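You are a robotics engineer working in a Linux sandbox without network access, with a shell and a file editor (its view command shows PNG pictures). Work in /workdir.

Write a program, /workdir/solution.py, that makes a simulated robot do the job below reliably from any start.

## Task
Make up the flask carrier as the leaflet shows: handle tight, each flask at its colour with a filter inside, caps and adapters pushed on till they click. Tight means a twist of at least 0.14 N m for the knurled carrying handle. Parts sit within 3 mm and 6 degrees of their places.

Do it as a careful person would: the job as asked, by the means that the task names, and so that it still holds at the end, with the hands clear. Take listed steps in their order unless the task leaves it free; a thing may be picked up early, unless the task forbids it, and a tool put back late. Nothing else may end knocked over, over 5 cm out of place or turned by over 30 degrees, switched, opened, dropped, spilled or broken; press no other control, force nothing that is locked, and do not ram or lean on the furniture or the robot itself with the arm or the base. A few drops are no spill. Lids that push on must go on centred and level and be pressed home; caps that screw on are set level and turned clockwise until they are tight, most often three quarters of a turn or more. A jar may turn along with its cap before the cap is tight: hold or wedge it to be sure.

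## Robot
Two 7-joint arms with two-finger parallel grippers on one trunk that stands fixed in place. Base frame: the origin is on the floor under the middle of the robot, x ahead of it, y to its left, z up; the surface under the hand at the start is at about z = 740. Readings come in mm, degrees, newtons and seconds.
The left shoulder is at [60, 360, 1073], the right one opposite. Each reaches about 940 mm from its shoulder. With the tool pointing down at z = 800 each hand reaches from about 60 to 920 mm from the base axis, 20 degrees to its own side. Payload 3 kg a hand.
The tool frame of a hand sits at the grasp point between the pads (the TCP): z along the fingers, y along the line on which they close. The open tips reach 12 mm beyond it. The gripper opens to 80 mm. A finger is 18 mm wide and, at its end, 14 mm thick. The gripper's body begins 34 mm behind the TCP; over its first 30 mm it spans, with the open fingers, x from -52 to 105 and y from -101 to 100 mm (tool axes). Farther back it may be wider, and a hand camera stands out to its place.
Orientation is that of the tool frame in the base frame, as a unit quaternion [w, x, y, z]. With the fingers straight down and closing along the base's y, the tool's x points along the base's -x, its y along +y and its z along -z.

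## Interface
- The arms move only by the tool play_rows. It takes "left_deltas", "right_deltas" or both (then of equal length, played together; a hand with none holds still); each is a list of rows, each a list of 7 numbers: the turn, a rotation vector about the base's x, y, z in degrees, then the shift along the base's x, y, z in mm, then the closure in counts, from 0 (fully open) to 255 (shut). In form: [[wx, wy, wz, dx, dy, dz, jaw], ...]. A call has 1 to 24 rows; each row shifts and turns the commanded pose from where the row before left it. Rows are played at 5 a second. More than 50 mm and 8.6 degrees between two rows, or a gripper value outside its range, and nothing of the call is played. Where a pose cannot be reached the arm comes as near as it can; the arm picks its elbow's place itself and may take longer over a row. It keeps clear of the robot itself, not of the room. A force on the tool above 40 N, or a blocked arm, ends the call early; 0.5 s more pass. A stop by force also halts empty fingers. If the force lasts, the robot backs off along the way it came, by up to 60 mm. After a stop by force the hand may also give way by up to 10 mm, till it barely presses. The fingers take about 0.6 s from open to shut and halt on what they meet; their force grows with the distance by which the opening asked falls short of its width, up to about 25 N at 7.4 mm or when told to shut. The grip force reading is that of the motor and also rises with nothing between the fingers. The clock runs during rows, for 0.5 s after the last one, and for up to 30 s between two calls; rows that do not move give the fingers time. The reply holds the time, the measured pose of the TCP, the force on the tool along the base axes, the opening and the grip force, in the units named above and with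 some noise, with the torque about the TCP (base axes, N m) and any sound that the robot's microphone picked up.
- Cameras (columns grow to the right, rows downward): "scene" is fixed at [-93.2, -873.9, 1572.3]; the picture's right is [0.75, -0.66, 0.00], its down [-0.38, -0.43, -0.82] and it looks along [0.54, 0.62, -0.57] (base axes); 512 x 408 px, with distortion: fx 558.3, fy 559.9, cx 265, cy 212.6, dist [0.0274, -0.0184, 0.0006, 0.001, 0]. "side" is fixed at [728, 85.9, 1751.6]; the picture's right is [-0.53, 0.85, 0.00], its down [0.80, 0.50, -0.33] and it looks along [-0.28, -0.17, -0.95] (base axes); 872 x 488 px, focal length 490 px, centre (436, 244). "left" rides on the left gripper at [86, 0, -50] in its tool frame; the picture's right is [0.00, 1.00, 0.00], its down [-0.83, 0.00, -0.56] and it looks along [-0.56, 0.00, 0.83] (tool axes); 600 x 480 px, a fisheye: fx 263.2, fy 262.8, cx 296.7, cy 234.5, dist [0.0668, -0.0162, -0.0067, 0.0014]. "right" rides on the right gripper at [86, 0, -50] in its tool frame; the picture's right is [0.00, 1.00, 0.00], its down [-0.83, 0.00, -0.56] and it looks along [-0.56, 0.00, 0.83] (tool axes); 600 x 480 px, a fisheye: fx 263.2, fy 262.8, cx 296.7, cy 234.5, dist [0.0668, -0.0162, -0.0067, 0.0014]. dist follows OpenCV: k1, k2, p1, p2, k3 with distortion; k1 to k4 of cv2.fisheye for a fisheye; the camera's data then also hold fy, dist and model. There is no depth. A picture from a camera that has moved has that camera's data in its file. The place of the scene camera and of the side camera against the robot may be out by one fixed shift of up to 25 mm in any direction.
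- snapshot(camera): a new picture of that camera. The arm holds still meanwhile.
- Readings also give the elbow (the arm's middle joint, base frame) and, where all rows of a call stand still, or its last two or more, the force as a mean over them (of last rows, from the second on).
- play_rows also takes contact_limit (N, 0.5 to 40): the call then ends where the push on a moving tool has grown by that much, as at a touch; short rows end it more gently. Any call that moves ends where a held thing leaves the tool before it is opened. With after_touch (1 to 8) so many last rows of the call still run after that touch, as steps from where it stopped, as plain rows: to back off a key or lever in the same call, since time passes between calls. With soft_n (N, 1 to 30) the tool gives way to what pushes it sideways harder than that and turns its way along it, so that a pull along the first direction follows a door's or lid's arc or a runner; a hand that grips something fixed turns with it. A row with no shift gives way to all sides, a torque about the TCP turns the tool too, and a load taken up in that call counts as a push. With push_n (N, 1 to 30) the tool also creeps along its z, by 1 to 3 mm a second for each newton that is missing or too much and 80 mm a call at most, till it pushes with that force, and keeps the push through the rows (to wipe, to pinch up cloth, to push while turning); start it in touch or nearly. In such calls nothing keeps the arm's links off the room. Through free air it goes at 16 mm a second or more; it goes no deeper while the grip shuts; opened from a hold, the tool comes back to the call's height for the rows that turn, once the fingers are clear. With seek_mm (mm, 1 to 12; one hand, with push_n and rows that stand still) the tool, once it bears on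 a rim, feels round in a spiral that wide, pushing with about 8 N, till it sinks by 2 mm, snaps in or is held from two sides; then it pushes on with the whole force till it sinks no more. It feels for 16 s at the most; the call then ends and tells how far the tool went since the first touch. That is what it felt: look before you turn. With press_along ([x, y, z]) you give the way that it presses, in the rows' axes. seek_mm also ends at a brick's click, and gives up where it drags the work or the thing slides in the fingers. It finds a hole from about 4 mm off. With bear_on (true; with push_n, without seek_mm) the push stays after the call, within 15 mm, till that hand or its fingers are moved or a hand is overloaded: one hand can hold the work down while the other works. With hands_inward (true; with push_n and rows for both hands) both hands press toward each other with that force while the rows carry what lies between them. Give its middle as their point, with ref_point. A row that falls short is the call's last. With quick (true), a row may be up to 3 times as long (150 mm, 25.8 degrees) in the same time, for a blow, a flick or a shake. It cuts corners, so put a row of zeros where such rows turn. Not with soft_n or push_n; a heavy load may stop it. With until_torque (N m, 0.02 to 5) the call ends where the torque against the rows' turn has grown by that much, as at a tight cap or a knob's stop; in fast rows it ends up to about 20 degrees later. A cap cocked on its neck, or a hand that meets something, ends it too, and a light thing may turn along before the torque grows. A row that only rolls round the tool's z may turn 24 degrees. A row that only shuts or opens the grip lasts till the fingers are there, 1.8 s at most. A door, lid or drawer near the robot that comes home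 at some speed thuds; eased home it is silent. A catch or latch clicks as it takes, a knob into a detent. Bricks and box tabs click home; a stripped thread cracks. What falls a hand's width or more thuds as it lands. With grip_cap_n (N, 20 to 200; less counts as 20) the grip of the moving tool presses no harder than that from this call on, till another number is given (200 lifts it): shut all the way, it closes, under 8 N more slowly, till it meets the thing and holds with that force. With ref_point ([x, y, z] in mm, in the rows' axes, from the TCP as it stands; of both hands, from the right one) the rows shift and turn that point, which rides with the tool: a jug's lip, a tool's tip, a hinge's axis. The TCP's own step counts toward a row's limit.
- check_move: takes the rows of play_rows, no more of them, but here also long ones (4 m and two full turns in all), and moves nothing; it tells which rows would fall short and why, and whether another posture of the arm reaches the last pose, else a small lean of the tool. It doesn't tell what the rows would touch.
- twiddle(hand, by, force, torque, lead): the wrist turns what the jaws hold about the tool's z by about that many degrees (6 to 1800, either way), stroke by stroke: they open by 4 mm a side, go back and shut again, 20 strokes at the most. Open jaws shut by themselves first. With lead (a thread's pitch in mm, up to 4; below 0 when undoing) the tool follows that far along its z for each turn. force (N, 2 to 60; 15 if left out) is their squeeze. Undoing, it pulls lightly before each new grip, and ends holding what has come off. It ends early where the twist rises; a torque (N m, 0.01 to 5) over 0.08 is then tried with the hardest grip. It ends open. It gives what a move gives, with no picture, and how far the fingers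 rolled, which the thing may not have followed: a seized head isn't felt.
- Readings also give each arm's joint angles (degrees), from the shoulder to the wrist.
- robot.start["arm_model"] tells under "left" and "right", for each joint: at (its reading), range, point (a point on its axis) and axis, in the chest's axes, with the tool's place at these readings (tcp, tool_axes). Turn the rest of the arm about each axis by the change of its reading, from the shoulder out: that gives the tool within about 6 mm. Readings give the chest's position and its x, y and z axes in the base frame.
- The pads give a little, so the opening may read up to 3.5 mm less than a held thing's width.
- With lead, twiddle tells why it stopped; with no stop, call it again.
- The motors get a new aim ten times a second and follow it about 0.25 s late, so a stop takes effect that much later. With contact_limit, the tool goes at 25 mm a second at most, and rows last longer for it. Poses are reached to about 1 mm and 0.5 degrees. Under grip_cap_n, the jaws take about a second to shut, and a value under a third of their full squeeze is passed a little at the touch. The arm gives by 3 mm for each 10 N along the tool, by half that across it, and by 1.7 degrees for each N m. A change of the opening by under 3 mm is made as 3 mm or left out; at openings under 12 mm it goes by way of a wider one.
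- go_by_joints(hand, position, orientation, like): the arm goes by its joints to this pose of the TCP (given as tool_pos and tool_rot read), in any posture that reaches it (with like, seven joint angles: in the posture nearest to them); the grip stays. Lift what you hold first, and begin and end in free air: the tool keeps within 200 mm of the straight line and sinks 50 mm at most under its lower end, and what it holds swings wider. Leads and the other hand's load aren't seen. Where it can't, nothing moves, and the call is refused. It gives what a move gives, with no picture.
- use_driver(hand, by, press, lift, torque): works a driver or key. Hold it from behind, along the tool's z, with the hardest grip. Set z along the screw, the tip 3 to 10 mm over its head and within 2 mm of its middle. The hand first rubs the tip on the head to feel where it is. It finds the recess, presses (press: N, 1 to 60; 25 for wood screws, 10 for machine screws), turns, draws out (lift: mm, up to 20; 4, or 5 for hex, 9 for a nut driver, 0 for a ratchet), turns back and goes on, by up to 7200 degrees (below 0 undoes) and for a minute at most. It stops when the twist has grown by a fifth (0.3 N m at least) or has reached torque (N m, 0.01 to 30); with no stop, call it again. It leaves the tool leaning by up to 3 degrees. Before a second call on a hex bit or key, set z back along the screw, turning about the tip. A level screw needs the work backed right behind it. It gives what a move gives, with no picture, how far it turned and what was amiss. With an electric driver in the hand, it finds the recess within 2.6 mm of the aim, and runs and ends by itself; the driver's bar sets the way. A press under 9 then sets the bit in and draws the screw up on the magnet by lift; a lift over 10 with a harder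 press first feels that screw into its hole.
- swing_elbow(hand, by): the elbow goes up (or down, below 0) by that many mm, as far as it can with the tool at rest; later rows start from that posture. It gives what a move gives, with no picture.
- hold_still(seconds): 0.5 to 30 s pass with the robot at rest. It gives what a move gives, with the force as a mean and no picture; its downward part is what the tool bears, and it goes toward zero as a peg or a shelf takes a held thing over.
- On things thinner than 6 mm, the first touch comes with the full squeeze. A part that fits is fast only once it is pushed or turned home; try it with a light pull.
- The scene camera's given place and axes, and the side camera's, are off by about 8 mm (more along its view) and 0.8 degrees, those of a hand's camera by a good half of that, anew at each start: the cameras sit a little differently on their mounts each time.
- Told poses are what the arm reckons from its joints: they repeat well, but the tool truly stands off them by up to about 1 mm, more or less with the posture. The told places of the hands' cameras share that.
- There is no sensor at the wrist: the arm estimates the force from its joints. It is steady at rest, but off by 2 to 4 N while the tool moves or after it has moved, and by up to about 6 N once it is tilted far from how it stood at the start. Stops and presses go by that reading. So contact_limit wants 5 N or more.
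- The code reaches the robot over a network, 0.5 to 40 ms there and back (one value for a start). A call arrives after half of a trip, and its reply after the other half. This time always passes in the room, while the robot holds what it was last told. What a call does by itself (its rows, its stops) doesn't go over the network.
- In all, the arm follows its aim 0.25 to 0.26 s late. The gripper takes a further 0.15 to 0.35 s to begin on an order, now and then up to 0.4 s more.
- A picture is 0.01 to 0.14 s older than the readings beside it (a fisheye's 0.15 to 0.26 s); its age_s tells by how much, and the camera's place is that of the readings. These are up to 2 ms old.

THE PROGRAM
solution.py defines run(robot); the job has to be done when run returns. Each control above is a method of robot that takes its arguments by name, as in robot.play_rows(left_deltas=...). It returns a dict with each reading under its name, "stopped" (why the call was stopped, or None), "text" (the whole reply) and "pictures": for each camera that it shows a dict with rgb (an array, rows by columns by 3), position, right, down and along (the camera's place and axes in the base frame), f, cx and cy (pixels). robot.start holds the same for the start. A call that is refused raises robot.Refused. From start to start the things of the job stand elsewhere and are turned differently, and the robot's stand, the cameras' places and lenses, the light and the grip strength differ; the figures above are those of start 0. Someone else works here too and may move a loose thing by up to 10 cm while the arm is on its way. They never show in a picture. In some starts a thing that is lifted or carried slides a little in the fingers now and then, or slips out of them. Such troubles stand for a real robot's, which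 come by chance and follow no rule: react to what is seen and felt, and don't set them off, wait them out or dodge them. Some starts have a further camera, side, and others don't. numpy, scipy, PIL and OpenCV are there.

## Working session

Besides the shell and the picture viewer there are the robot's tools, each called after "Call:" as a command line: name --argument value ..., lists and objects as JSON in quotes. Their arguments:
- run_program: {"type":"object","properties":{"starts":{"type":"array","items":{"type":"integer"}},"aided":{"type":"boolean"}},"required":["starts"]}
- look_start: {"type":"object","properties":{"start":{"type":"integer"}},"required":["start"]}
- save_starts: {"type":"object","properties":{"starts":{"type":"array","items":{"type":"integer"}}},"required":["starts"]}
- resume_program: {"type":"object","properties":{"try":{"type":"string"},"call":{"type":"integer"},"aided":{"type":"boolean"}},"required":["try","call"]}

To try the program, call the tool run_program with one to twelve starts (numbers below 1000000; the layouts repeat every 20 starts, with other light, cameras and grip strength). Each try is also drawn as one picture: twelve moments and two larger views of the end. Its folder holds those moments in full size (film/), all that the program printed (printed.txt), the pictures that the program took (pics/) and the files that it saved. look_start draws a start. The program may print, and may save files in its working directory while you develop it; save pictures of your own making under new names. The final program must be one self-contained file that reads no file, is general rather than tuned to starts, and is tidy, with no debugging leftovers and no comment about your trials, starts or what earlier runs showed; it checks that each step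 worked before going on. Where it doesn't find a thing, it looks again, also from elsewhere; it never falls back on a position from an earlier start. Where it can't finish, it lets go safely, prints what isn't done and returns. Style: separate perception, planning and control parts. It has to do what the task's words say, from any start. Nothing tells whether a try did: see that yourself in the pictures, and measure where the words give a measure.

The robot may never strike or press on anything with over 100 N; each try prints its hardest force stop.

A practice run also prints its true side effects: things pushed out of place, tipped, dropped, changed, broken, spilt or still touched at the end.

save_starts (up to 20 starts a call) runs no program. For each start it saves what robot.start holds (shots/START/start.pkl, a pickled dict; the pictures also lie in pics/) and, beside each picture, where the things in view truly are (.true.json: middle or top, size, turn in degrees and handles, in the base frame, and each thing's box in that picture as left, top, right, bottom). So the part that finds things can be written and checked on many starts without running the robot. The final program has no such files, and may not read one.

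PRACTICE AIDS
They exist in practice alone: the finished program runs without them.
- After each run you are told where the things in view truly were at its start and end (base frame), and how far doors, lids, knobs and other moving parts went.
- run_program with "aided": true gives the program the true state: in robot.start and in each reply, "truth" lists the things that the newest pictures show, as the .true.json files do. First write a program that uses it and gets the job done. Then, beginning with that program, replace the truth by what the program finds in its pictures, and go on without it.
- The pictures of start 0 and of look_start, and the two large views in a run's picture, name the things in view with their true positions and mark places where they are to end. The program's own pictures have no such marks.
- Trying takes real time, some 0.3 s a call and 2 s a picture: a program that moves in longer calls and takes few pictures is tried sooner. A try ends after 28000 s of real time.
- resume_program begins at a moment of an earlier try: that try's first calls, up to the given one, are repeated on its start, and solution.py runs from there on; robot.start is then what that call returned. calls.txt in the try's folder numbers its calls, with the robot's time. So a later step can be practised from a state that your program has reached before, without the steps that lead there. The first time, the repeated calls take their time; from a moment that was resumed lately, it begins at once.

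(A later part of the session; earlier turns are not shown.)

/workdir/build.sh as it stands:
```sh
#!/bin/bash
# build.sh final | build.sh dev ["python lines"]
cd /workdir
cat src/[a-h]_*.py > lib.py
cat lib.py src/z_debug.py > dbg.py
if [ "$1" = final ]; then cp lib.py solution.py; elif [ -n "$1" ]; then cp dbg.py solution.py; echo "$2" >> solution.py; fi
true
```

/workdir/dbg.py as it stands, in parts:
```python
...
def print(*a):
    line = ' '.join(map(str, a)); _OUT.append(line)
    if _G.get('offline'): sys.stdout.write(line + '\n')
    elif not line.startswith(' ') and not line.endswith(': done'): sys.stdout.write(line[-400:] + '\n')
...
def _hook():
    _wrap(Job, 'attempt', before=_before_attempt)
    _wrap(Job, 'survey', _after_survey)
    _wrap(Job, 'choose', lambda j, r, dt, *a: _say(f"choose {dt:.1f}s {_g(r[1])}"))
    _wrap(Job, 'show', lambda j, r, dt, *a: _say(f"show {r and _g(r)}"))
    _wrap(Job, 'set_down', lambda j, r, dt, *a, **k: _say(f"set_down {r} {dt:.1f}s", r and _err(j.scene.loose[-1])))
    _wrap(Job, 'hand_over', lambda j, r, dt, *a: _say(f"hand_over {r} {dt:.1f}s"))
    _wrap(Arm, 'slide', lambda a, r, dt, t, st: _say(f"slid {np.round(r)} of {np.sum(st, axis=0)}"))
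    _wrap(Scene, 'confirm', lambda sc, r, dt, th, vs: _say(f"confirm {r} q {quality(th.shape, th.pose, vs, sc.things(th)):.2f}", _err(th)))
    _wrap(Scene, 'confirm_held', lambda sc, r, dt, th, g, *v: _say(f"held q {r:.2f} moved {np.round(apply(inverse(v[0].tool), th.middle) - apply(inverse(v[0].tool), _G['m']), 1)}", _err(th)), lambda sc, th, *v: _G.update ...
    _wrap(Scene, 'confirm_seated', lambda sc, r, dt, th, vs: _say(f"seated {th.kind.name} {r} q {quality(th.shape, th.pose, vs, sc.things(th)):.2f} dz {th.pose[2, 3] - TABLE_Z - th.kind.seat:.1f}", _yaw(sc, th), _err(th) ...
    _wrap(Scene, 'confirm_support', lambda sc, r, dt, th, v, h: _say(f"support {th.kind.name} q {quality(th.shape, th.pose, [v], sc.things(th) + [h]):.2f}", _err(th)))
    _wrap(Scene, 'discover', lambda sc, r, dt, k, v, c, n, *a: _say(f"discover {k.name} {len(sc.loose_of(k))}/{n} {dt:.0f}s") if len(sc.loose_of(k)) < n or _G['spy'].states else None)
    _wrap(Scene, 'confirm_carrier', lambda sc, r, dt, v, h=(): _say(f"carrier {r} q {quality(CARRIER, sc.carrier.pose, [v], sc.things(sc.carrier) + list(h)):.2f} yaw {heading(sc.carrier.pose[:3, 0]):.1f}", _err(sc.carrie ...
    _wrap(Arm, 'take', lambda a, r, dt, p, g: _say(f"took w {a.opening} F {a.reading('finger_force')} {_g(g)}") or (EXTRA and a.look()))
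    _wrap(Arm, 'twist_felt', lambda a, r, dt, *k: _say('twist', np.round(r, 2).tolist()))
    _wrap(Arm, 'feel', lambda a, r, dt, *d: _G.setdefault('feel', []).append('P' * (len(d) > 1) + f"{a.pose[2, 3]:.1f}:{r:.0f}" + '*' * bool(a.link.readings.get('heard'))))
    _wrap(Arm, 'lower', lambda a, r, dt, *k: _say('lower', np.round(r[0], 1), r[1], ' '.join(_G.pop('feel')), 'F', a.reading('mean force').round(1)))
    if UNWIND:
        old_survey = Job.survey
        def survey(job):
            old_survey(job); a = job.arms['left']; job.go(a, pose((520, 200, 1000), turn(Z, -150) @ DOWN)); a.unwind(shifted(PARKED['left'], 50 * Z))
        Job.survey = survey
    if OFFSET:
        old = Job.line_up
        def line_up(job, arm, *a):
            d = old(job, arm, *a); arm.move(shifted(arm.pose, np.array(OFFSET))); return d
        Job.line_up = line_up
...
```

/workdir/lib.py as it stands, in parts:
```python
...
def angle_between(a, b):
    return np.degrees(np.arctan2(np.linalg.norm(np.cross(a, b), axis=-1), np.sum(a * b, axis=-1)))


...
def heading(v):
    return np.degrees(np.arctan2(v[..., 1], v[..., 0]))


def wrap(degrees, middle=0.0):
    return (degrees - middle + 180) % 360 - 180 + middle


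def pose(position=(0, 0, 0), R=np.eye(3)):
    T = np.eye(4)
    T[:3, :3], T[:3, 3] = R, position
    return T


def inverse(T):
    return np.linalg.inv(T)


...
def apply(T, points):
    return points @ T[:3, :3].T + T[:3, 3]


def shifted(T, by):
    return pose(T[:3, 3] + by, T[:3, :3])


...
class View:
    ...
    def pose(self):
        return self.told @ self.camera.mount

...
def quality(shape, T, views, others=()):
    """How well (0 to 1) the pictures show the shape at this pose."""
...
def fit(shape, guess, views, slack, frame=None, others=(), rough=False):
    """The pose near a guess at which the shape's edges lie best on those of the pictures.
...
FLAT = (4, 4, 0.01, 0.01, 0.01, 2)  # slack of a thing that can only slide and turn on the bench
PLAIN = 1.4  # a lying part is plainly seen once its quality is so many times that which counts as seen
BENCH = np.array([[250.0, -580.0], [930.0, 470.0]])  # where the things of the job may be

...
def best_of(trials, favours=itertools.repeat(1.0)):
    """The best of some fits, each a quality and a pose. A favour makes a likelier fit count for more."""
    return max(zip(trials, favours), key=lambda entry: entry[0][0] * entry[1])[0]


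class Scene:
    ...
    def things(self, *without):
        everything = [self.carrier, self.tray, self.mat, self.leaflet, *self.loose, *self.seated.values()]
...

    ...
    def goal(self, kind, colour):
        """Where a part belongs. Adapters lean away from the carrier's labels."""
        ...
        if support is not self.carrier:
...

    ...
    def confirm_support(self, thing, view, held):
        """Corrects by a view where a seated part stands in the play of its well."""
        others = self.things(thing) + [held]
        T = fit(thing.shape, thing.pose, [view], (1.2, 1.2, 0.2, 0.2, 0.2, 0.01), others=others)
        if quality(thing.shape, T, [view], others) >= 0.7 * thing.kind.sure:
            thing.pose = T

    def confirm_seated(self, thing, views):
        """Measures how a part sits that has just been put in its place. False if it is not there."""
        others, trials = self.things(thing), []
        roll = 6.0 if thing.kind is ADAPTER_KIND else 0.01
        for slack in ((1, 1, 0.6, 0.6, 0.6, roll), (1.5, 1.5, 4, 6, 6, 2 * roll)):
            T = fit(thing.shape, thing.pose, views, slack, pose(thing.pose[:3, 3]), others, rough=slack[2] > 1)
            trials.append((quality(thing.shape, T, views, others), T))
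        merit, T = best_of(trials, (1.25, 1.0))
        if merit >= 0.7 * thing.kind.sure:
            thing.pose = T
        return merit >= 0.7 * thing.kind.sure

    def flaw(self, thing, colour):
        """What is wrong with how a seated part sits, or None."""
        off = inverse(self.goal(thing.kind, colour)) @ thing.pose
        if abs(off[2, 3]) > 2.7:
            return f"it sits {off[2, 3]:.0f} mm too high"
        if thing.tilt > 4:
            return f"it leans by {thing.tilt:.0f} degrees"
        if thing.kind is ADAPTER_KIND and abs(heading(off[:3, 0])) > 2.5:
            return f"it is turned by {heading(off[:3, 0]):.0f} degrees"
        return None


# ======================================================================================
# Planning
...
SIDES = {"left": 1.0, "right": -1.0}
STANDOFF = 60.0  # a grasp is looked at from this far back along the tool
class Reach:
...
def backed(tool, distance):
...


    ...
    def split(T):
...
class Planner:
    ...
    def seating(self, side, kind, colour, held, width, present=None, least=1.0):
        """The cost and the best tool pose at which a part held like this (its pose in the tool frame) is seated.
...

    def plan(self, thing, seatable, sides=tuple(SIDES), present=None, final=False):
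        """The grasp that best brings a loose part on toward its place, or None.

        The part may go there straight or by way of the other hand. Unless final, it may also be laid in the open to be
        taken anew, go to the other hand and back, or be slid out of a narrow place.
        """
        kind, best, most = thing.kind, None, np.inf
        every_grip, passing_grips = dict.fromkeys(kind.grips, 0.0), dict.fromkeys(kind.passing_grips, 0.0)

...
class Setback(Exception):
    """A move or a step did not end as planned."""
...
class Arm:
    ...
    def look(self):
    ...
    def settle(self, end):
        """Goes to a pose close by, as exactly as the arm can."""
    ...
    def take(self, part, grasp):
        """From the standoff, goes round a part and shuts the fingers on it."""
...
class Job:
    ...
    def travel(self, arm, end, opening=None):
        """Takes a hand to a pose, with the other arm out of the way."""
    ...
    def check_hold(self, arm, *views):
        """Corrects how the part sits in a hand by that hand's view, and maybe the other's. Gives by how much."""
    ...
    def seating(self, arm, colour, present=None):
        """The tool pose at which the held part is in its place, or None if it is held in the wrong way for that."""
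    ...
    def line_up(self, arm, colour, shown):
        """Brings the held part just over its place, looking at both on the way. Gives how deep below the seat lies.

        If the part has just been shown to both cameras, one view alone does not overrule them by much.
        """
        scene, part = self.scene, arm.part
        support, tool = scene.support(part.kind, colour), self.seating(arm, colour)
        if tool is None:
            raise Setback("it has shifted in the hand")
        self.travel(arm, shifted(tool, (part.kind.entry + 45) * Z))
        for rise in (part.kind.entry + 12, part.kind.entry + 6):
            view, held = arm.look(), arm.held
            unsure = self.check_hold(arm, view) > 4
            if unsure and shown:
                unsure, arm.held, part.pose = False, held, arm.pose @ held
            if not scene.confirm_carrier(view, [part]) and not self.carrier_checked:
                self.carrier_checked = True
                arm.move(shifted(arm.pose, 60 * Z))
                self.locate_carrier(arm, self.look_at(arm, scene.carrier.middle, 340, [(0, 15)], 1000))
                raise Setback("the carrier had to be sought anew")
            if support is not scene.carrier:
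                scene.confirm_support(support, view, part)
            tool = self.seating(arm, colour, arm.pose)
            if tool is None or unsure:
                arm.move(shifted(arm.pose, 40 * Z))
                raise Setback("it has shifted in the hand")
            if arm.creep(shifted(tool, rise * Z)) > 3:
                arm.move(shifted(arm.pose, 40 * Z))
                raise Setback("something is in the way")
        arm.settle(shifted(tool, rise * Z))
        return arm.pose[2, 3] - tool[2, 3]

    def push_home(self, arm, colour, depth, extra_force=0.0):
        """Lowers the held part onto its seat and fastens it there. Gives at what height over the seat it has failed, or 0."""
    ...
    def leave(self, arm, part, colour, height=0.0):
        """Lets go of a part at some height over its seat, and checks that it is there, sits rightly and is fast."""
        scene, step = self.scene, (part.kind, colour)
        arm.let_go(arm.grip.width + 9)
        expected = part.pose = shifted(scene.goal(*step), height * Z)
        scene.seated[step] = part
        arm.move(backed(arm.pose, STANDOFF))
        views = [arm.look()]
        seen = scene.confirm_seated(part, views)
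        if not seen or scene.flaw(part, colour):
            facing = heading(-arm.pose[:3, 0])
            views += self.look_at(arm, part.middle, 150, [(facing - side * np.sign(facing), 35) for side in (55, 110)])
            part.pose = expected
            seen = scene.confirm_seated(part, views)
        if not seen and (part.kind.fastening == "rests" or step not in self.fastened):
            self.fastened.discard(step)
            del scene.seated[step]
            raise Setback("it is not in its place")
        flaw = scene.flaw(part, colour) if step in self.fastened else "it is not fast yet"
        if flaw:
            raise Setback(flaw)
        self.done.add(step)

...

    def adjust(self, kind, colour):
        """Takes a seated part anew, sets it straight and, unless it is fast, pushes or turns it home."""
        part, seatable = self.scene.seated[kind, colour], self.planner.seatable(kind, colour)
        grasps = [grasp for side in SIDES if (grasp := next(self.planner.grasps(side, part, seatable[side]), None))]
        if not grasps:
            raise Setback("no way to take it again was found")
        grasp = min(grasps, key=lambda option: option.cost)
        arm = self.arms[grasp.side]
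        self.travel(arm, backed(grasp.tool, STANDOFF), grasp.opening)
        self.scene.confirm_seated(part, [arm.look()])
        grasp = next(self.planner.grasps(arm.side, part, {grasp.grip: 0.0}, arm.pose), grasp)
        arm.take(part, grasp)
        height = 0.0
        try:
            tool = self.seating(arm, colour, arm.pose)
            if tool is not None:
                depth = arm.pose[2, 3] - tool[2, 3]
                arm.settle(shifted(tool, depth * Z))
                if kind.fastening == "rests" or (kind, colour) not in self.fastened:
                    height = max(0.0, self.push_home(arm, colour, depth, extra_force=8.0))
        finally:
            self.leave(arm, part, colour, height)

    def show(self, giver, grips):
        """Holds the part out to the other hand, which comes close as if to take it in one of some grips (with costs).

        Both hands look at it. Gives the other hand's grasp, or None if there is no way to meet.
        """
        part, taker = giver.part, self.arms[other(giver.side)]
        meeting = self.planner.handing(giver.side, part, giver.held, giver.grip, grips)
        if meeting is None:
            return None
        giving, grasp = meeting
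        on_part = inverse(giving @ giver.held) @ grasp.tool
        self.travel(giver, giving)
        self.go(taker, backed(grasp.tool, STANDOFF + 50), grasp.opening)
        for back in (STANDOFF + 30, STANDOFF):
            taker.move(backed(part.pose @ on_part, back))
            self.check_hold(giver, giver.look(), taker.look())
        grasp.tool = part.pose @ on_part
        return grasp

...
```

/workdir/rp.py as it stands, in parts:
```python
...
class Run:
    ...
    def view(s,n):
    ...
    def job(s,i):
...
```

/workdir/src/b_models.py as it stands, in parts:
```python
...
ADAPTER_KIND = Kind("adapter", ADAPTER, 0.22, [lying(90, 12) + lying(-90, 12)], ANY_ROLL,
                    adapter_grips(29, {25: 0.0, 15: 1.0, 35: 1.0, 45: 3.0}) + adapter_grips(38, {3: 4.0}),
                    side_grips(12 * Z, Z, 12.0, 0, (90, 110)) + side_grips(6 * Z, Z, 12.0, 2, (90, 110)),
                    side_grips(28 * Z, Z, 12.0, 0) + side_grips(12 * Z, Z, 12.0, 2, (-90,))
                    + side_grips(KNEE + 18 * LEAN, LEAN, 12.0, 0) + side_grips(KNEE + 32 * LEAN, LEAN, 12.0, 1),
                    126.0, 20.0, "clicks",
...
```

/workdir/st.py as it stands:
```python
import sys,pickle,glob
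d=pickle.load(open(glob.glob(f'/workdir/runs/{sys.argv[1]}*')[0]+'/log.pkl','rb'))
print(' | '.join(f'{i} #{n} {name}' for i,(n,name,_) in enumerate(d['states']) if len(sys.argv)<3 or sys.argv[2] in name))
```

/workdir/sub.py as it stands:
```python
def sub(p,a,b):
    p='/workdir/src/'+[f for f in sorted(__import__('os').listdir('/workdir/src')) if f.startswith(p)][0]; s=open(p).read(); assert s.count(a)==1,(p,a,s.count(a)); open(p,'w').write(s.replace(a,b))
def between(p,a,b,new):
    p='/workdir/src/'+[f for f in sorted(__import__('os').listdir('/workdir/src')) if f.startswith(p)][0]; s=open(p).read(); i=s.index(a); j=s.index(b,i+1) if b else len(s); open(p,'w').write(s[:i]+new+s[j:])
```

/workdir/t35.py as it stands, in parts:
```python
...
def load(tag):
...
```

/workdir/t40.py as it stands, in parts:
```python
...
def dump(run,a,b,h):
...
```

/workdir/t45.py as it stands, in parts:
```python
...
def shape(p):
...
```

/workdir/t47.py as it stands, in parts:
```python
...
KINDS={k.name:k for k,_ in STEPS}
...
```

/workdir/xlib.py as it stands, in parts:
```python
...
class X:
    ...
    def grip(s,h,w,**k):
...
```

```bash
cd /workdir && cat > t50.py <<'EOF'
from rp import *
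from multiprocessing import Pool
from t47 import KINDS,tpose
def one(run):
    cv2.setNumThreads(1); R=Run(run); res=[]; last=None
    for o in ds:
        if o[0]!=run or o[5]!='free': continue
        _,i,s,k,col,cat,c,yaw,tilt=o; kind=KINDS[k]; j=R.job(min(i+1,len(R.states)-1)); sc=j.scene
        try: G=sc.goal(kind,col)
        except KeyError: continue
        if np.linalg.norm(apply(G,kind.shape.middle)-c)>14: continue
        sc.seated.pop((kind,col),None); sc.loose=[]; v=R.view(s); others=sc.things(); roll=6.0 if kind is ADAPTER_KIND else .01
        for views in [[v]]+([[last[1],v]] if last and last[0]==(i,k) else []):
            tr=[]
            for slack in ((1,1,.6,.6,.6,roll),(1.5,1.5,4,6,6,2*roll),(2,2,4,16,16,2*roll)):
                T=fit(kind.shape,G,views,slack,pose(G[:3,3]),others,rough=slack[2]>1); off=inverse(G)@T
                tr.append((quality(kind.shape,T,views,others),angle_between(T[:3,2],Z),off[2,3],heading(off[:3,0])))
            res.append((run,s,k.split()[-1],len(views),tilt,(c-apply(G,kind.shape.middle))[2],wrap(yaw-heading(G[:3,0])),np.array(tr)))
        last=((i,k),v)
    return res
ds=pickle.load(open('hds.pkl','rb'))
if __name__=='__main__':
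    with Pool(2) as p: res=sum(p.map(one,sorted({o[0] for o in ds}),1),[])
    pickle.dump(res,open('sres.pkl','wb'))
EOF
time OMP_NUM_THREADS=1 python3 t50.py; cat > t51.py <<'EOF'
import pickle,numpy as np
np.set_printoptions(precision=2,suppress=True,linewidth=200)
res=pickle.load(open('sres.pkl','rb'))
for k in('handle','flask','filter','cap','adapter'):
    good=[r for r in res if r[2]==k and r[4]<3 and abs(r[5])<2]; bad=[r for r in res if r[2]==k and (r[4]>5 or abs(r[5])>3.5)]
    line=f'{k:8} good {len(good)} bad {len(bad)} '
    for fav in((1.25,1,0),(1.25,1,1),(1.25,1,.9),(1.15,1,.95)):
        def flagged(r):
            t=r[7][np.argmax(r[7][:,0]*fav)]; return t[1]>4 or abs(t[2])>2.7
        line+=f'| false {sum(map(flagged,good))} missed {sum(not flagged(r) for r in bad)} '
    print(line)
    for r in bad: print('    ',r[:5],round(r[5],1),r[7][:,:3].ravel())
    print('   good q pct',np.percentile([r[7][0,0] for r in good],[0,2,10,50]))
EOF
python3 t51.py
```

```text
handle   good 16 bad 0 | false 0 missed 0 | false 0 missed 0 | false 0 missed 0 | false 0 missed 0 
   good q pct [0.5  0.52 0.58 0.63]
flask    good 80 bad 0 | false 1 missed 0 | false 1 missed 0 | false 1 missed 0 | false 1 missed 0 
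   good q pct [0.11 0.13 0.33 0.49]
filter   good 61 bad 25 | false 0 missed 14 | false 0 missed 5 | false 0 missed 8 | false 0 missed 5 
     ('023_start57', 420, 'filter', 1, 21) 3.9 [ 0.46  0.1   0.18  0.49  0.46  2.32  0.52 18.02  4.41]
     ('025_start73', 356, 'filter', 1, 28) 3.9 [ 0.24  0.11  0.08  0.4   5.76  4.44  0.66 27.07  5.11]
     ('025_start73', 359, 'filter', 1, 28) 3.9 [ 0.35  0.07 -0.11  0.6  14.33  4.68  0.7  23.34  4.51]
     ('025_start73', 359, 'filter', 2, 28) 3.9 [ 0.29  0.07 -0.2   0.56 16.62  5.25  0.67 27.81  5.16]
     ('025_start73', 362, 'filter', 1, 28) 3.9 [ 0.4   0.18  0.18  0.53  8.17  2.95  0.71 26.39  4.59]
     ('025_start73', 362, 'filter', 2, 28) 3.9 [ 0.39  0.26 -0.07  0.57 14.29  3.93  0.71 27.    6.05]
     ('025_start73', 367, 'filter', 1, 28) 3.9 [ 0.44  0.13  0.53  0.48  3.43  2.04  0.49 23.53  4.74]
     ('025_start73', 378, 'filter', 1, 29) 3.9 [ 0.33  0.11  0.12  0.35  8.42  2.44  0.61 27.29  2.36]
     ('025_start73', 378, 'filter', 2, 29) 3.9 [ 0.36  0.17  0.7   0.47 13.36  4.19  0.64 28.46  6.28]
     ('025_start73', 381, 'filter', 1, 29) 3.9 [ 0.43  0.07  0.03  0.44  0.86  0.05  0.64 27.58  2.99]
     ('025_start73', 381, 'filter', 2, 29) 3.9 [ 0.38  0.16  0.01  0.38  1.03 -0.11  0.62 27.95  3.21]
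     ('025_start73', 384, 'filter', 1, 29) 3.9 [ 0.42  0.13  0.03  0.48  6.85  2.16  0.51 14.37  2.36]
     ('025_start73', 384, 'filter', 2, 29) 3.9 [ 0.42  0.15 -0.19  0.44  3.99 -0.63  0.48 20.27  3.7 ]
     ('025_start73', 436, 'filter', 1, 34) 4.9 [ 0.27  0.02  0.13  0.47 14.43  7.31  0.74 31.6   7.67]
     ('025_start73', 439, 'filter', 1, 34) 4.9 [ 0.44  0.17  0.11  0.56 10.54  3.11  0.61 17.77  3.82]
     ('025_start73', 439, 'filter', 2, 34) 4.9 [ 0.34  0.11  0.46  0.41  7.95  5.81  0.71 32.07  6.87]
     ('025_start73', 442, 'filter', 1, 34) 4.9 [ 0.35  0.21  0.08  0.4   7.59  2.94  0.46 15.4   2.95]
     ('025_start73', 442, 'filter', 2, 34) 4.9 [ 0.39  0.23  0.17  0.5  12.17  3.26  0.54 18.5   3.59]
     ('025_start73', 445, 'filter', 1, 34) 4.9 [0.4  0.24 0.09 0.4  2.77 1.2  0.42 4.24 0.66]
     ('025_start73', 455, 'filter', 1, 35) 4.9 [ 0.37  0.09 -0.01  0.47  6.51  3.66  0.64 33.38  3.12]
     ('025_start73', 455, 'filter', 2, 35) 4.9 [ 0.36  0.22  0.28  0.39  2.31  1.36  0.6  34.18  6.33]
     ('025_start73', 458, 'filter', 1, 35) 4.9 [ 0.27  0.1  -0.09  0.24  3.14  6.2   0.47 37.57  2.9 ]
     ('025_start73', 458, 'filter', 2, 35) 4.9 [ 0.32  0.1  -0.05  0.4   4.63  2.44  0.4   7.04  2.61]
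     ('025_start73', 461, 'filter', 1, 35) 4.9 [ 0.44  0.16  0.16  0.53 10.06  3.37  0.57 16.44  3.73]
     ('025_start73', 461, 'filter', 2, 35) 4.9 [ 0.36  0.17  0.56  0.43  8.78  3.02  0.47 14.67  3.61]
   good q pct [0.6  0.62 0.69 0.75]
cap      good 45 bad 6 | false 0 missed 0 | false 0 missed 0 | false 0 missed 0 | false 0 missed 0 
     ('024_start78', 585, 'cap', 1, 16) 9.4 [ 0.15  0.2  -0.14  0.57 15.72  8.79  0.58 16.28  8.67]
     ('024_start78', 588, 'cap', 1, 16) 9.4 [ 0.26  0.32  0.31  0.58 15.01  9.03  0.59 15.74  8.99]
     ('024_start78', 588, 'cap', 2, 16) 9.4 [ 0.18  0.23 -0.12  0.59 15.63  9.91  0.59 15.98  9.92]
     ('024_start78', 591, 'cap', 1, 16) 9.4 [ 0.18  0.15 -0.05  0.55 15.61  9.4   0.55 16.08  9.2 ]
     ('024_start78', 591, 'cap', 2, 16) 9.4 [ 0.2   0.09 -0.04  0.57 15.63  9.74  0.57 15.91  9.75]
     ('024_start78', 594, 'cap', 1, 16) 9.4 [ 0.12  0.09 -0.07  0.44 15.48  9.66  0.44 16.02  9.57]
   good q pct [0.28 0.33 0.37 0.48]
adapter  good 75 bad 6 | false 1 missed 4 | false 1 missed 4 | false 1 missed 4 | false 4 missed 0 
     ('022_start48', 885, 'adapter', 1, 0) 5.0 [ 0.37  0.15  0.    0.54  4.41  3.57  0.42 18.33 -1.87]
     ('022_start48', 889, 'adapter', 1, 0) 5.0 [0.45 0.51 0.14 0.53 0.49 5.71 0.53 0.68 5.64]
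     ('022_start48', 889, 'adapter', 2, 0) 5.0 [0.44 0.86 1.07 0.54 0.56 5.55 0.54 0.56 5.57]
     ('022_start48', 892, 'adapter', 1, 0) 5.0 [0.35 0.4  0.35 0.43 0.93 4.63 0.43 1.15 4.5 ]
     ('022_start48', 892, 'adapter', 2, 0) 5.0 [0.36 0.46 0.32 0.51 0.51 5.57 0.51 0.87 5.61]
     ('022_start48', 895, 'adapter', 1, 0) 5.0 [ 0.44  0.17  0.15  0.54  1.88  4.87  0.42 20.86 -0.29]
   good q pct [0.19 0.23 0.42 0.5 ]
real	0m28.798s
user	0m54.028s
sys	0m0.644s
```

```bash
cd /workdir && cat > e2.py <<'EOF'
from sub import *
sub('d_', '''PLAIN = 1.4  # a lying part is plainly seen once its quality is so many times that which counts as seen
''', '''PLAIN, FAINT = 1.4, 0.7  # a part is plainly or faintly seen at so many times the quality that counts as seen
''')
sub('d_', '''        if quality(thing.shape, T, [view], others) >= 0.7 * thing.kind.sure:
''', '''        if quality(thing.shape, T, [view], others) >= FAINT * thing.sure:
''')
between('d_', '    def confirm_seated(self', None, '''    def confirm_seated(self, thing, views):
        """Measures how a part sits that has just been put in its place. Gives how well it is seen there, from FAINT to PLAIN."""
        others, trials = self.things(thing), []
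        roll = 6.0 if thing.kind is ADAPTER_KIND else 0.01
        for slack in ((1, 1, 0.6, 0.6, 0.6, roll), (1.5, 1.5, 4, 6, 6, 2 * roll), (2, 2, 4, 16, 16, 2 * roll)):
            T = fit(thing.shape, thing.pose, views, slack, pose(thing.pose[:3, 3]), others, rough=slack[2] > 1)
            trials.append((quality(thing.shape, T, views, others), T))
        merit, T = best_of(trials, (1.25, 1.0, 1.0))
        if merit >= FAINT * thing.sure:
            thing.pose = T
        return merit / thing.sure

    def flaw(self, thing, colour, leeway=1.0):
        """What is wrong with how a seated part sits, or None. Less leeway finds smaller faults too."""
        off = inverse(self.goal(thing.kind, colour)) @ thing.pose
        if abs(off[2, 3]) > 2.7 * leeway:
            return f"it sits {off[2, 3]:.0f} mm too high"
        if thing.tilt > 4 * leeway:
            return f"it leans by {thing.tilt:.0f} degrees"
        if thing.kind is ADAPTER_KIND and abs(heading(off[:3, 0])) > 2.5 * leeway:
            return f"it is turned by {heading(off[:3, 0]):.0f} degrees"
        return None


''')
sub('e_', '''    def plan(self, thing, seatable, sides''', '''    def retaking(self, thing, colour, sides=tuple(SIDES), present=None):
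        """The best grasp on a part in its place with which it can be set straight there, or None."""
        def straightens(grasp):
            return self.seating(grasp.side, thing.kind, colour, inverse(grasp.tool) @ thing.pose, grasp.grip.width, grasp.tool)
        seatable = self.seatable(thing.kind, colour)
        grasps = [next(filter(straightens, self.grasps(side, thing, seatable[side], present)), None) for side in sides]
        return min(filter(None, grasps), key=lambda grasp: grasp.cost, default=None)

    def plan(self, thing, seatable, sides''')
between('g_', '    def adjust(self', '    def show(self', '''    def adjust(self, kind, colour):
        """Takes a seated part anew, sets it straight and, unless it is fast, pushes or turns it home."""
        part = self.scene.seated[kind, colour]
        grasp = self.planner.retaking(part, colour)
        if grasp is None:
            raise Setback("no way to take it again was found")
        arm = self.arms[grasp.side]
        self.travel(arm, backed(grasp.tool, STANDOFF), grasp.opening)
        self.scene.confirm_seated(part, [arm.look()])
        grasp = self.planner.retaking(part, colour, [arm.side], arm.pose) or grasp
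        self.travel(arm, backed(grasp.tool, STANDOFF), grasp.opening)
        arm.take(part, grasp)
        height, loose = 0.0, kind.fastening == "rests"
        try:
            tool = self.seating(arm, colour, arm.pose)
            if tool is not None:
                depth = arm.pose[2, 3] - tool[2, 3] + 4.0 * loose
                arm.settle(shifted(tool, depth * Z))
                if loose or (kind, colour) not in self.fastened:
                    height = max(0.0, self.push_home(arm, colour, depth, extra_force=8.0))
        finally:
            self.leave(arm, part, colour, height)

''')
sub('g_', '''        seen = scene.confirm_seated(part, views)
        if not seen or scene.flaw(part, colour):
''', '''        seen = scene.confirm_seated(part, views)
        if seen < PLAIN or scene.flaw(part, colour, 0.6):
''')
sub('g_', '''        if not seen and (part.kind''', '''        if seen < FAINT and (part.kind''')
sub('g_', '''            unsure = self.check_hold(arm, view) > 4
            if unsure and shown:
                unsure, arm.held, part.pose = False, held, arm.pose @ held
''', '''            unsure = self.check_hold(arm, view) > 4
            if unsure:
                arm.held, part.pose = held, arm.pose @ held
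''')
sub('g_', '''            if tool is None or unsure:
''', '''            if tool is None or (unsure and not shown):
''')
sub('g_', '''        If the part has just been shown to both cameras, one view alone does not overrule them by much.
''', '''        One view alone corrects the hold by a little only. More calls for showing the part, unless it has just been shown.
''')
sub('z_', '''f"seated {th.kind.name} {r} q''', '''f"seated {th.kind.name} {r:.1f} q''')
EOF
python3 e2.py; ./build.sh dev pass; python3 st.py 025_start73 filter
```

```text
5 #276 filter at red | 6 #304 filter at blue | 7 #323 filter at blue | 8 #362 filter at blue | 9 #384 filter at yellow | 10 #403 filter at yellow | 11 #442 filter at yellow | 12 #461 filter at green
```

```bash
cd /workdir && ./build.sh dev "ONLY=2; RESUME=('025_start73',8)"
```

```text
(no output)
```

Call:
resume_program --try "025_start73" --call 362 --aided true

```text
start 73: the program ran to its end; ended at 700 s after 61 calls; force stops 0; side effects: none; picture: runs/026_start73/film.png
truly, at the start (base frame, mm): flask carrier middle [596.0, -89.0, 758.0], turned 0.0 degrees; red-taped flask middle [798.0, 280.0, 793.0], turned 139.0 degrees; white filter insert middle [495.0, -269.0, 753.0], turned -90.0 degrees; blue-taped flask middle [650.0, 233.0, 799.0], turned -89.0 degrees; white filter insert middle [495.0, -341.0, 753.0], turned -90.0 degrees; yellow-taped flask middle [717.0, 150.0, 799.0], turned -89.0 degrees; white filter insert middle [587.0, -218.0, 750.0], turned -41.0 degrees; green-taped flask middle [651.0, 149.0, 799.0], turned -89.0 degrees; white filter insert middle [555.0, -340.0, 753.0], turned -90.0 degrees; knurled carrying handle middle [712.0, -305.0, 824.0], turned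 -90.0 degrees; brown rubber cap middle [512.0, 232.0, 769.0], turned -89.0 degrees; angled steel adapter middle [630.0, -263.0, 790.0], turned -90.0 degrees; brown rubber cap middle [499.0, 159.0, 769.0], turned 86.0 degrees; angled steel adapter middle [630.0, -347.0, 790.0], turned -90.0 degrees; brown rubber cap middle [580.0, 232.0, 769.0], turned -89.0 degrees; angled steel adapter middle [732.0, -238.0, 749.0], turned 37.0 degrees
truly, at the end (base frame, mm): flask carrier middle [595.0, -89.0, 758.0], turned 0.0 degrees; red-taped flask middle [488.0, -90.0, 801.0], turned 94.0 degrees; white filter insert middle [488.0, -90.0, 854.0], turned -75.0 degrees; blue-taped flask middle [547.0, -89.0, 801.0], turned -121.0 degrees; white filter insert middle [547.0, -89.0, 854.0], turned -29.0 degrees; yellow-taped flask middle [643.0, -89.0, 801.0], turned 31.0 degrees; white filter insert middle [587.0, -218.0, 750.0], turned -41.0 degrees; green-taped flask middle [703.0, -88.0, 801.0], turned 16.0 degrees; white filter insert middle [643.0, -89.0, 854.0], turned 59.0 degrees; knurled carrying handle middle [595.0, -89.0, 834.0], turned -60.0 degrees; brown rubber cap middle [512.0, 232.0, 769.0], turned -89.0 degrees; angled steel adapter middle [631.0, -263.0, 790.0], turned -90.0 degrees; brown rubber cap middle [499.0, 159.0, 769.0], turned 86.0 degrees; angled steel adapter middle [631.0, -347.0, 790.0], turned -90.0 degrees; brown rubber cap middle [580.0, 232.0, 769.0], turned -89.0 degrees; angled steel adapter middle [732.0, -238.0, 749.0], turned 37.0 degrees
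Stopping: enough
Not done: filter at green, cap at red, cap at blue, cap at yellow, cap at green, adapter at red, adapter at blue, adapter at yellow, adapter at green
```

```bash
cd /workdir && cut -c1-180 runs/026_start73/debug.txt | grep -v "NEW POS.*flask\|carrier True"; echo; awk '/== state [0-9]*: adapter at red/,/== state [0-9]*: adapter at blue/' runs/025_start69/debug.txt | cut -c1-190; awk '/== state [0-9]*: adapter at yellow/,/== state [0-9]*: adapter at green/' runs/025_start71/debug.txt | cut -c1-190
```

```text
   #362 t610 survey cpu 0 {'left': [-0.5, 5.1, -7.4], 'right': [-0.9, 1.8, -3.6]} fixtures [[599.0, -304.0, 753.0], [614.0, 191.0, 743.0], [897.0, -63.0, 869.0]]
       carrier  at [595.9 -87.7 758. ] tilt 0.0 | err [ 0.9  1.3 -0. ] true tilt 0
       adapter hole at [ 631.  -262.3  788.7] tilt 4.5 | err [-0.   0.7 -1.3] true tilt 4
       adapter hole at [ 692.6 -346.3  788.6] tilt 4.3
       adapter hole at [ 630.8 -346.2  788.7] tilt 4.5 | err [-0.2  0.8 -1.3] true tilt 4
       adapter  at [ 732.8 -238.   746.6] tilt 87.1 | err [ 0.8 -0.  -2.4] true tilt 92
       filter  at [ 555.7 -340.1  752.5] tilt 1.3 | err [ 0.7 -0.1 -0.5] true tilt 0
       filter  at [ 587.6 -217.7  749.5] tilt 14.8 | err [ 0.6  0.3 -0.5] true tilt 16
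       cap  at [499.8 160.1 767.6] tilt 0.5 | err [ 0.8  1.1 -1.4] true tilt 0
       cap  at [512.7 231.8 768.6] tilt 0.3 | err [ 0.7 -0.2 -0.4] true tilt 0
       cap  at [581.6 148.9 767.7] tilt 0.6
       cap  at [580.4 232.7 768.1] tilt 0.5 | err [ 0.4  0.7 -0.9] true tilt 0
   #362 t610 == state 0: filter at blue
   #367 t621 seated filter 1.9 q 0.73 dz 5.0  at [548.9 -87.1 858.3] tilt 26.7 | err [ 0.9 -0.1  0.3] true tilt 28
   #377 t637 took w 28.8 F 41.7 left tilt 0 pt [ 0.  0. 21.] depth 0.0 open 47.0 yaw 17 lean 27 cost 15.1
   #384 t645 lower 2.4 False 874.3:1 873.0:1 871.8:1 871.0:2 F [1.3 1.3 2. ]
   #387 t648    NEW POS white filter insert [547. -89. 854.] yaw -29.0 tilt 0
   #387 t648 seated filter 1.9 q 0.73 dz -0.3  at [547.8 -88.1 853.8] tilt 0.2 | err [ 0.8  0.9 -0.2] true tilt 0
   #387 t648 == state 1: filter at yellow
   #387 t648 choose 0.6s right tilt 12 pt [ 0.  0. 19.] depth 0.0 open 47.0 yaw 0 lean 13 cost 5.3
   #392 t658 confirm True q 0.77 at [ 556.8 -340.7  753.1] tilt 1.6 | err [ 1.8 -0.7  0.1] true tilt 0
   #400 t668 took w 29.1 F 42.2 right tilt 12 pt [ 0.  0. 19.] depth 0.0 open 47.0 yaw 0 lean 13 cost 5.1
   #405 t678    in hand: true [ 4.9  0.1 10.9] tilt 2 believed [ 2.4 -0.1 11.3] w 29.1
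   #405 t678 held q 0.69 moved [ 0.2 -0.1  0.2] at [642.1 -86.5 907. ] tilt 0.3 | err [-1.9  1.5 -0. ] true tilt 2
   #405 t678 support yellow flask q 0.52 at [642.1 -87.3 801.2] tilt 0.4 | err [-0.9  0.7  0.2] true tilt 0
   #407 t680    in hand: true [ 4.4  0.7 10.9] tilt 2 believed [ 2.6 -0.2 11.5] w 29.1
   #407 t680 held q 0.63 moved [-0.2 -0.1 -0.3] at [641.7 -86.2 873.2] tilt 0.4 | err [-1.3  1.8  0.2] true tilt 2
   #407 t680 support yellow flask q 0.51 at [641.9 -87.2 801.2] tilt 0.4 | err [-1.1  0.8  0.2] true tilt 0
   #418 t692 lower 2.5 False 877.8:-1 875.8:-0 873.8:-1 871.3:-1 870.2:-1 869.4:-1 868.0:-1 F [ 0.  -0.5 -0.9]
   #421 t695    NEW POS white filter insert [643. -89. 854.] yaw 59.0 tilt 0
   #421 t695 seated filter 2.1 q 0.81 dz 0.0  at [641.4 -87.9 854.1] tilt 0.0 | err [-1.6  1.1  0.1] true tilt 0
Stopping: enough
Not done: filter at green, cap at red, cap at blue, cap at yellow, cap at green, adapter at red, adapter at blue, adapter at yellow, adapter at green
   #423 t700 end cpu 12

   #591 t896 == state 13: adapter at red
   #591 t896 choose 2.5s right tilt 15 pt [ 0.  0. 43.] depth 0.0 open 30.0 yaw 6 lean 11 cost 3.0
   #596 t907 confirm True q 0.54 at [ 572.8 -204.3  789. ] tilt 4.1 | err [-0.2 -0.3 -1. ] true tilt 4
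   #604 t917 took w 12.2 F 21.0 right tilt 15 pt [ 0.  0. 43.] depth 0.0 open 30.0 yaw 4 lean 11 cost 2.9
   #608 t924    in hand: true [-16.9  -0.5   3. ] tilt 1 believed [-17.3   0.    3.5] w 12.2
   #608 t924 held q 0.74 moved [ 0.5 -2.1  1.1] at [418.6 -68.4 974.3] tilt 1.9 | err [ 1.6  0.6 -1.7] true tilt 1
   #608 t924 carrier True q 0.81 yaw 8.9 at [523.6 -68.5 758. ] tilt 0.0 | err [-1.4 -0.5 -0. ] true tilt 0
   #608 t924 support cap q 0.57 at [417.5 -85.5 862.3] tilt 0.3
adapter at red: it has shifted in the hand
   #609 t925 == state 14: adapter at red
   #615 t935    in hand: true [-17.9   0.2   2.7] tilt 51 believed [-16.8  -2.1   4.7] w 12.2
   #616 t935    in hand: true [-17.9   0.2   2.7] tilt 51 believed [-16.8  -2.1   4.7] w 12.2
   #616 t935 held q 0.52 moved [-0.4  2.7 -2. ] at [ 519.8  -24.3 1042.2] tilt 51.7 | err [-0.2  0.7  0.2] true tilt 51
   #618 t937    in hand: true [-18.    0.2   2.6] tilt 51 believed [-17.7   0.8   3. ] w 12.2
   #619 t937    in hand: true [-18.    0.2   2.6] tilt 51 believed [-17.7   0.8   3. ] w 12.2
   #619 t937 held q 0.54 moved [0.1 0.1 0.1] at [ 519.7  -24.2 1042.3] tilt 51.8 | err [-0.3  0.8  0.3] true tilt 51
   #619 t937 show left tilt 90 pt [ 0.  0. 12.] depth 0 open 26.0 yaw -85 lean 46 cost 1.9
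   #625 t947    in hand: true [-17.1  -0.    2.5] tilt 1 believed [-17.6   1.    3. ] w 12.2
   #625 t947 held q 0.72 moved [0.1 0.1 0.1] at [414.9 -68.6 975.5] tilt 0.3 | err [-1.1  0.4 -0.5] true tilt 1
   #625 t947 carrier True q 0.81 yaw 8.9 at [523.4 -68.5 758. ] tilt 0.0 | err [-1.6 -0.5 -0. ] true tilt 0
   #625 t947 support cap q 0.57 at [417.3 -85.4 862.3] tilt 0.3
   #627 t950    in hand: true [-16.5  -0.5   2.2] tilt 1 believed [-17.5   1.1   3.1] w 12.2
   #627 t950 held q 0.72 moved [ 0.  -0.7  0.1] at [415.  -67.9 941.3] tilt 0.4 | err [-1.   1.1 -0.7] true tilt 1
   #627 t950 carrier True q 0.79 yaw 9.0 at [523.7 -68.3 758. ] tilt 0.0 | err [-1.3 -0.3 -0. ] true tilt 0
   #627 t950 support cap q 0.56 at [417.7 -85.1 862.3] tilt 0.2
   #646 t971 [play_rows] stopped=None heard=snap
   #650 t976 lower 0.0 True 934.1:-2 932.0:-1 930.1:-1 928.6:0 925.4:-3 924.0:-2 921.8:1 917.5:1 915.6:5 914.9:6 914.2:6 914.0:7 913.5:9 913.0:12 908.9:7* 908.8:8 908.8:11 908.7:13 908.7:5 F
   #653 t979    NEW POS angled steel adapter [415. -67. 910.] yaw 10.0 tilt 1
   #653 t979 seated adapter True q 0.56 dz 0.0 yaw 0.4 true 1.0 at [414.6 -67.6 910. ] tilt 0.0 | err [-0.4 -0.6  0. ] true tilt 1
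   #653 t979 == state 15: adapter at blue
   #717 t1040 == state 18: adapter at yellow
   #717 t1040 choose 2.9s right tilt 90 pt [ 0. 13. 60.] depth 7.5 open 30.0 yaw 81 lean 6 cost 31.9
   #724 t1049 confirm True q 0.40 at [ 637.  -241.4  748.1] tilt 89.9 | err [-0.   0.6 -0.9] true tilt 92
   #730 t1057 [play_rows] stopped=stopped in row 4 (right hand): the arm was blocked (forearm on something outside); the commanded pose is now the measured one heard=None
adapter at yellow: the hand touched 22 mm early
   #733 t1061 == state 19: adapter at yellow
   #743 t1072 discover adapter 2/2 18s
   #743 t1072 choose 23.3s right tilt 0 pt [ 0.  1. 46.] depth 0.0 open 1.0 yaw -10 lean 0 cost 36.3
   #749 t1100 confirm True q 0.39 at [ 639.9 -448.1  750.5] tilt 101.3
   #752 t1104 confirm True q 0.38 at [ 639.8 -448.   750.4] tilt 101.2
   #755 t1110 [play_rows] stopped=stopped in row 5 (right hand): the force on the tool changed by as much as was asked; the commanded pose now lies on the row's line, as far along as t heard
   #756 t1112 [play_rows] stopped=stopped in row 3 (right hand): the force on the tool changed by as much as was asked; the commanded pose now lies on the row's line, as far along as t heard
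   #761 t1119 slid [ -6. -40.  -0.] of [ -8. -40.   0.]
   #761 t1119 == state 20: adapter at yellow
   #770 t1128 discover adapter 2/2 19s
   #770 t1128 choose 22.7s right tilt 90 pt [ 0.  0. 12.] depth 6 open 30.0 yaw 137 lean 0 cost 18.5
   #776 t1158 confirm True q 0.29 at [ 629.1 -494.1  748.1] tilt 90.2
   #784 t1168 took w 11.2 F 37.0 right tilt 90 pt [ 0.  0. 12.] depth 7.5 open 30.0 yaw 136 lean 0 cost 17.5
   #786 t1170 held q 0.28 moved [-0.  -0.  -0.2] at [ 628.5 -494.6  802.7] tilt 90.4
   #794 t1183 held q 0.48 moved [-0.2 -0.1 -0.3] at [ 485.6   -3.3 1030.4] tilt 46.2
   #797 t1185 held q 0.48 moved [-0.1 -0.1  0. ] at [ 485.7   -3.2 1030.5] tilt 46.3
   #797 t1185 show left tilt 15 pt [ 0.  0. 43.] depth 0.0 open 26.0 yaw -173 lean 58 cost 5.6
   #805 t1194 took w 11.8 F 37.3 left tilt 15 pt [ 0.  0. 43.] depth 0.0 open 26.0 yaw -173 lean 58 cost 5.6
   #809 t1198 held q 0.39 moved [ 0.2  0.3 -0.1] at [ 486.    -3.3 1030.5] tilt 46.3
   #810 t1199 hand_over True 1.2s
   #810 t1199 == state 21: adapter at yellow
   #815 t1206 held q 0.56 moved [-0.3 -1.7  2.1] at [499.  -52.9 973.7] tilt 1.0
   #815 t1206 carrier True q 0.71 yaw 142.8 at [547.6 -68.6 758. ] tilt 0.0 | err [-0.4  0.4 -0. ] true tilt 0
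   #815 t1206 support cap q 0.56 at [509.7 -39.3 862.5] tilt 0.1 | err [-0.3  0.7 -0.5] true tilt 0
   #817 t1208 held q 0.56 moved [0. 0. 0.] at [498.6 -53.1 942.1] tilt 0.3
   #817 t1208 carrier True q 0.75 yaw 142.9 at [548.4 -68.1 758. ] tilt 0.0 | err [ 0.4  0.9 -0. ] true tilt 0
   #817 t1208 support cap q 0.55 at [510.7 -38.6 862.5] tilt 0.1 | err [ 0.7  1.4 -0.5] true tilt 0
   #841 t1238 [play_rows] stopped=None heard=snap
   #844 t1241 lower -1.0 True 935.9:-0 933.9:-0 931.7:0 929.9:0 929.8:4 929.8:8 P929.9:8 P929.9:8 P925.9:1 923.0:3 919.5:4 917.7:4 916.7:7 916.2:8 915.9:8 915.3:10 914.8:12 914.3:14 914.1:15
   #847 t1244 seated adapter True q 0.59 dz 0.5 yaw 3.8 true 0.1 at [500.7 -53.5 910.5] tilt 0.1
   #854 t1251 seated adapter True q 0.51 dz 0.5 yaw 4.1 true 0.1 at [500.2 -54.6 910.4] tilt 0.4
adapter at yellow: it is turned by 4 degrees
   #854 t1251 == state 22: adapter at yellow
   #857 t1255 seated adapter True q 0.54 dz 0.6 yaw 4.6 true 0.1 at [500.2 -54.1 910.5] tilt 0.4
   #865 t1265 took w 11.7 F 37.0 left tilt 25 pt [ 0.  0. 44.] depth 0.0 open 30.0 yaw -123 lean 25 cost 2.7
   #871 t1271 seated adapter True q 0.53 dz 0.1 yaw 1.7 true 0.1 at [499.9 -52.8 910.1] tilt 0.1
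   #871 t1271 == state 23: adapter at green
```

```bash
cd /workdir && ls && wc -l src/*.py && cat build.sh && ls runs | tail -20
```

```text
build.sh
cases.pkl
dbg.py
dev_common.py
dv.py
e1.py
e2.py
explore1.py
fds.pkl
hds.pkl
hres.pkl
lib.py
m0.txt
m1.txt
mk
mk_cases.py
mock.py
o.png
o0.txt
o1.txt
pics
rp.py
runs
shots
show.sh
solution.py
src
src_bak_1030
src_bak_1120
src_bak_1210
src_bak_1320
src_bak_1500
src_bak_1540
sres.pkl
st.py
start0
sub.py
t1.py
t10.py
t11.py
t12.py
t13.py
t14.py
t15.py
t16.py
t17.py
t18.py
t19.py
t2.py
t20.py
t21.py
t22.py
t23.py
t24.py
t25.py
t26.py
t27.py
t28.py
t29.py
t3.py
t30.py
t31.py
t32.py
t33.py
t34.py
t35.py
t36.py
t37.py
t38.py
t39.py
t4.py
t40.py
t41.py
t42.py
t43.py
t44.py
t45.py
t46.py
t47.py
t48.py
t49.py
t5.py
t50.py
t51.py
t5b.py
t6.py
t7.py
t8.py
t9.py
u1.py
v
x1.txt
xlib.py
   106 src/a_geometry.py
   360 src/b_models.py
   366 src/c_perception.py
   251 src/d_scene.py
   488 src/e_planning.py
   254 src/f_control.py
   466 src/g_job.py
   162 src/z_debug.py
  2453 total
#!/bin/bash
# build.sh final | build.sh dev ["python lines"]
cd /workdir
cat src/[a-h]_*.py > lib.py
cat lib.py src/z_debug.py > dbg.py
if [ "$1" = final ]; then cp lib.py solution.py; elif [ -n "$1" ]; then cp dbg.py solution.py; echo "$2" >> solution.py; fi
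true
019_start56
020_start48
021_start40
022_start42
022_start45
022_start48
022_start56
023_start57
023_start58
023_start59
023_start68
024_start62
024_start63
024_start76
024_start78
025_start69
025_start71
025_start73
025_start74
026_start73
```

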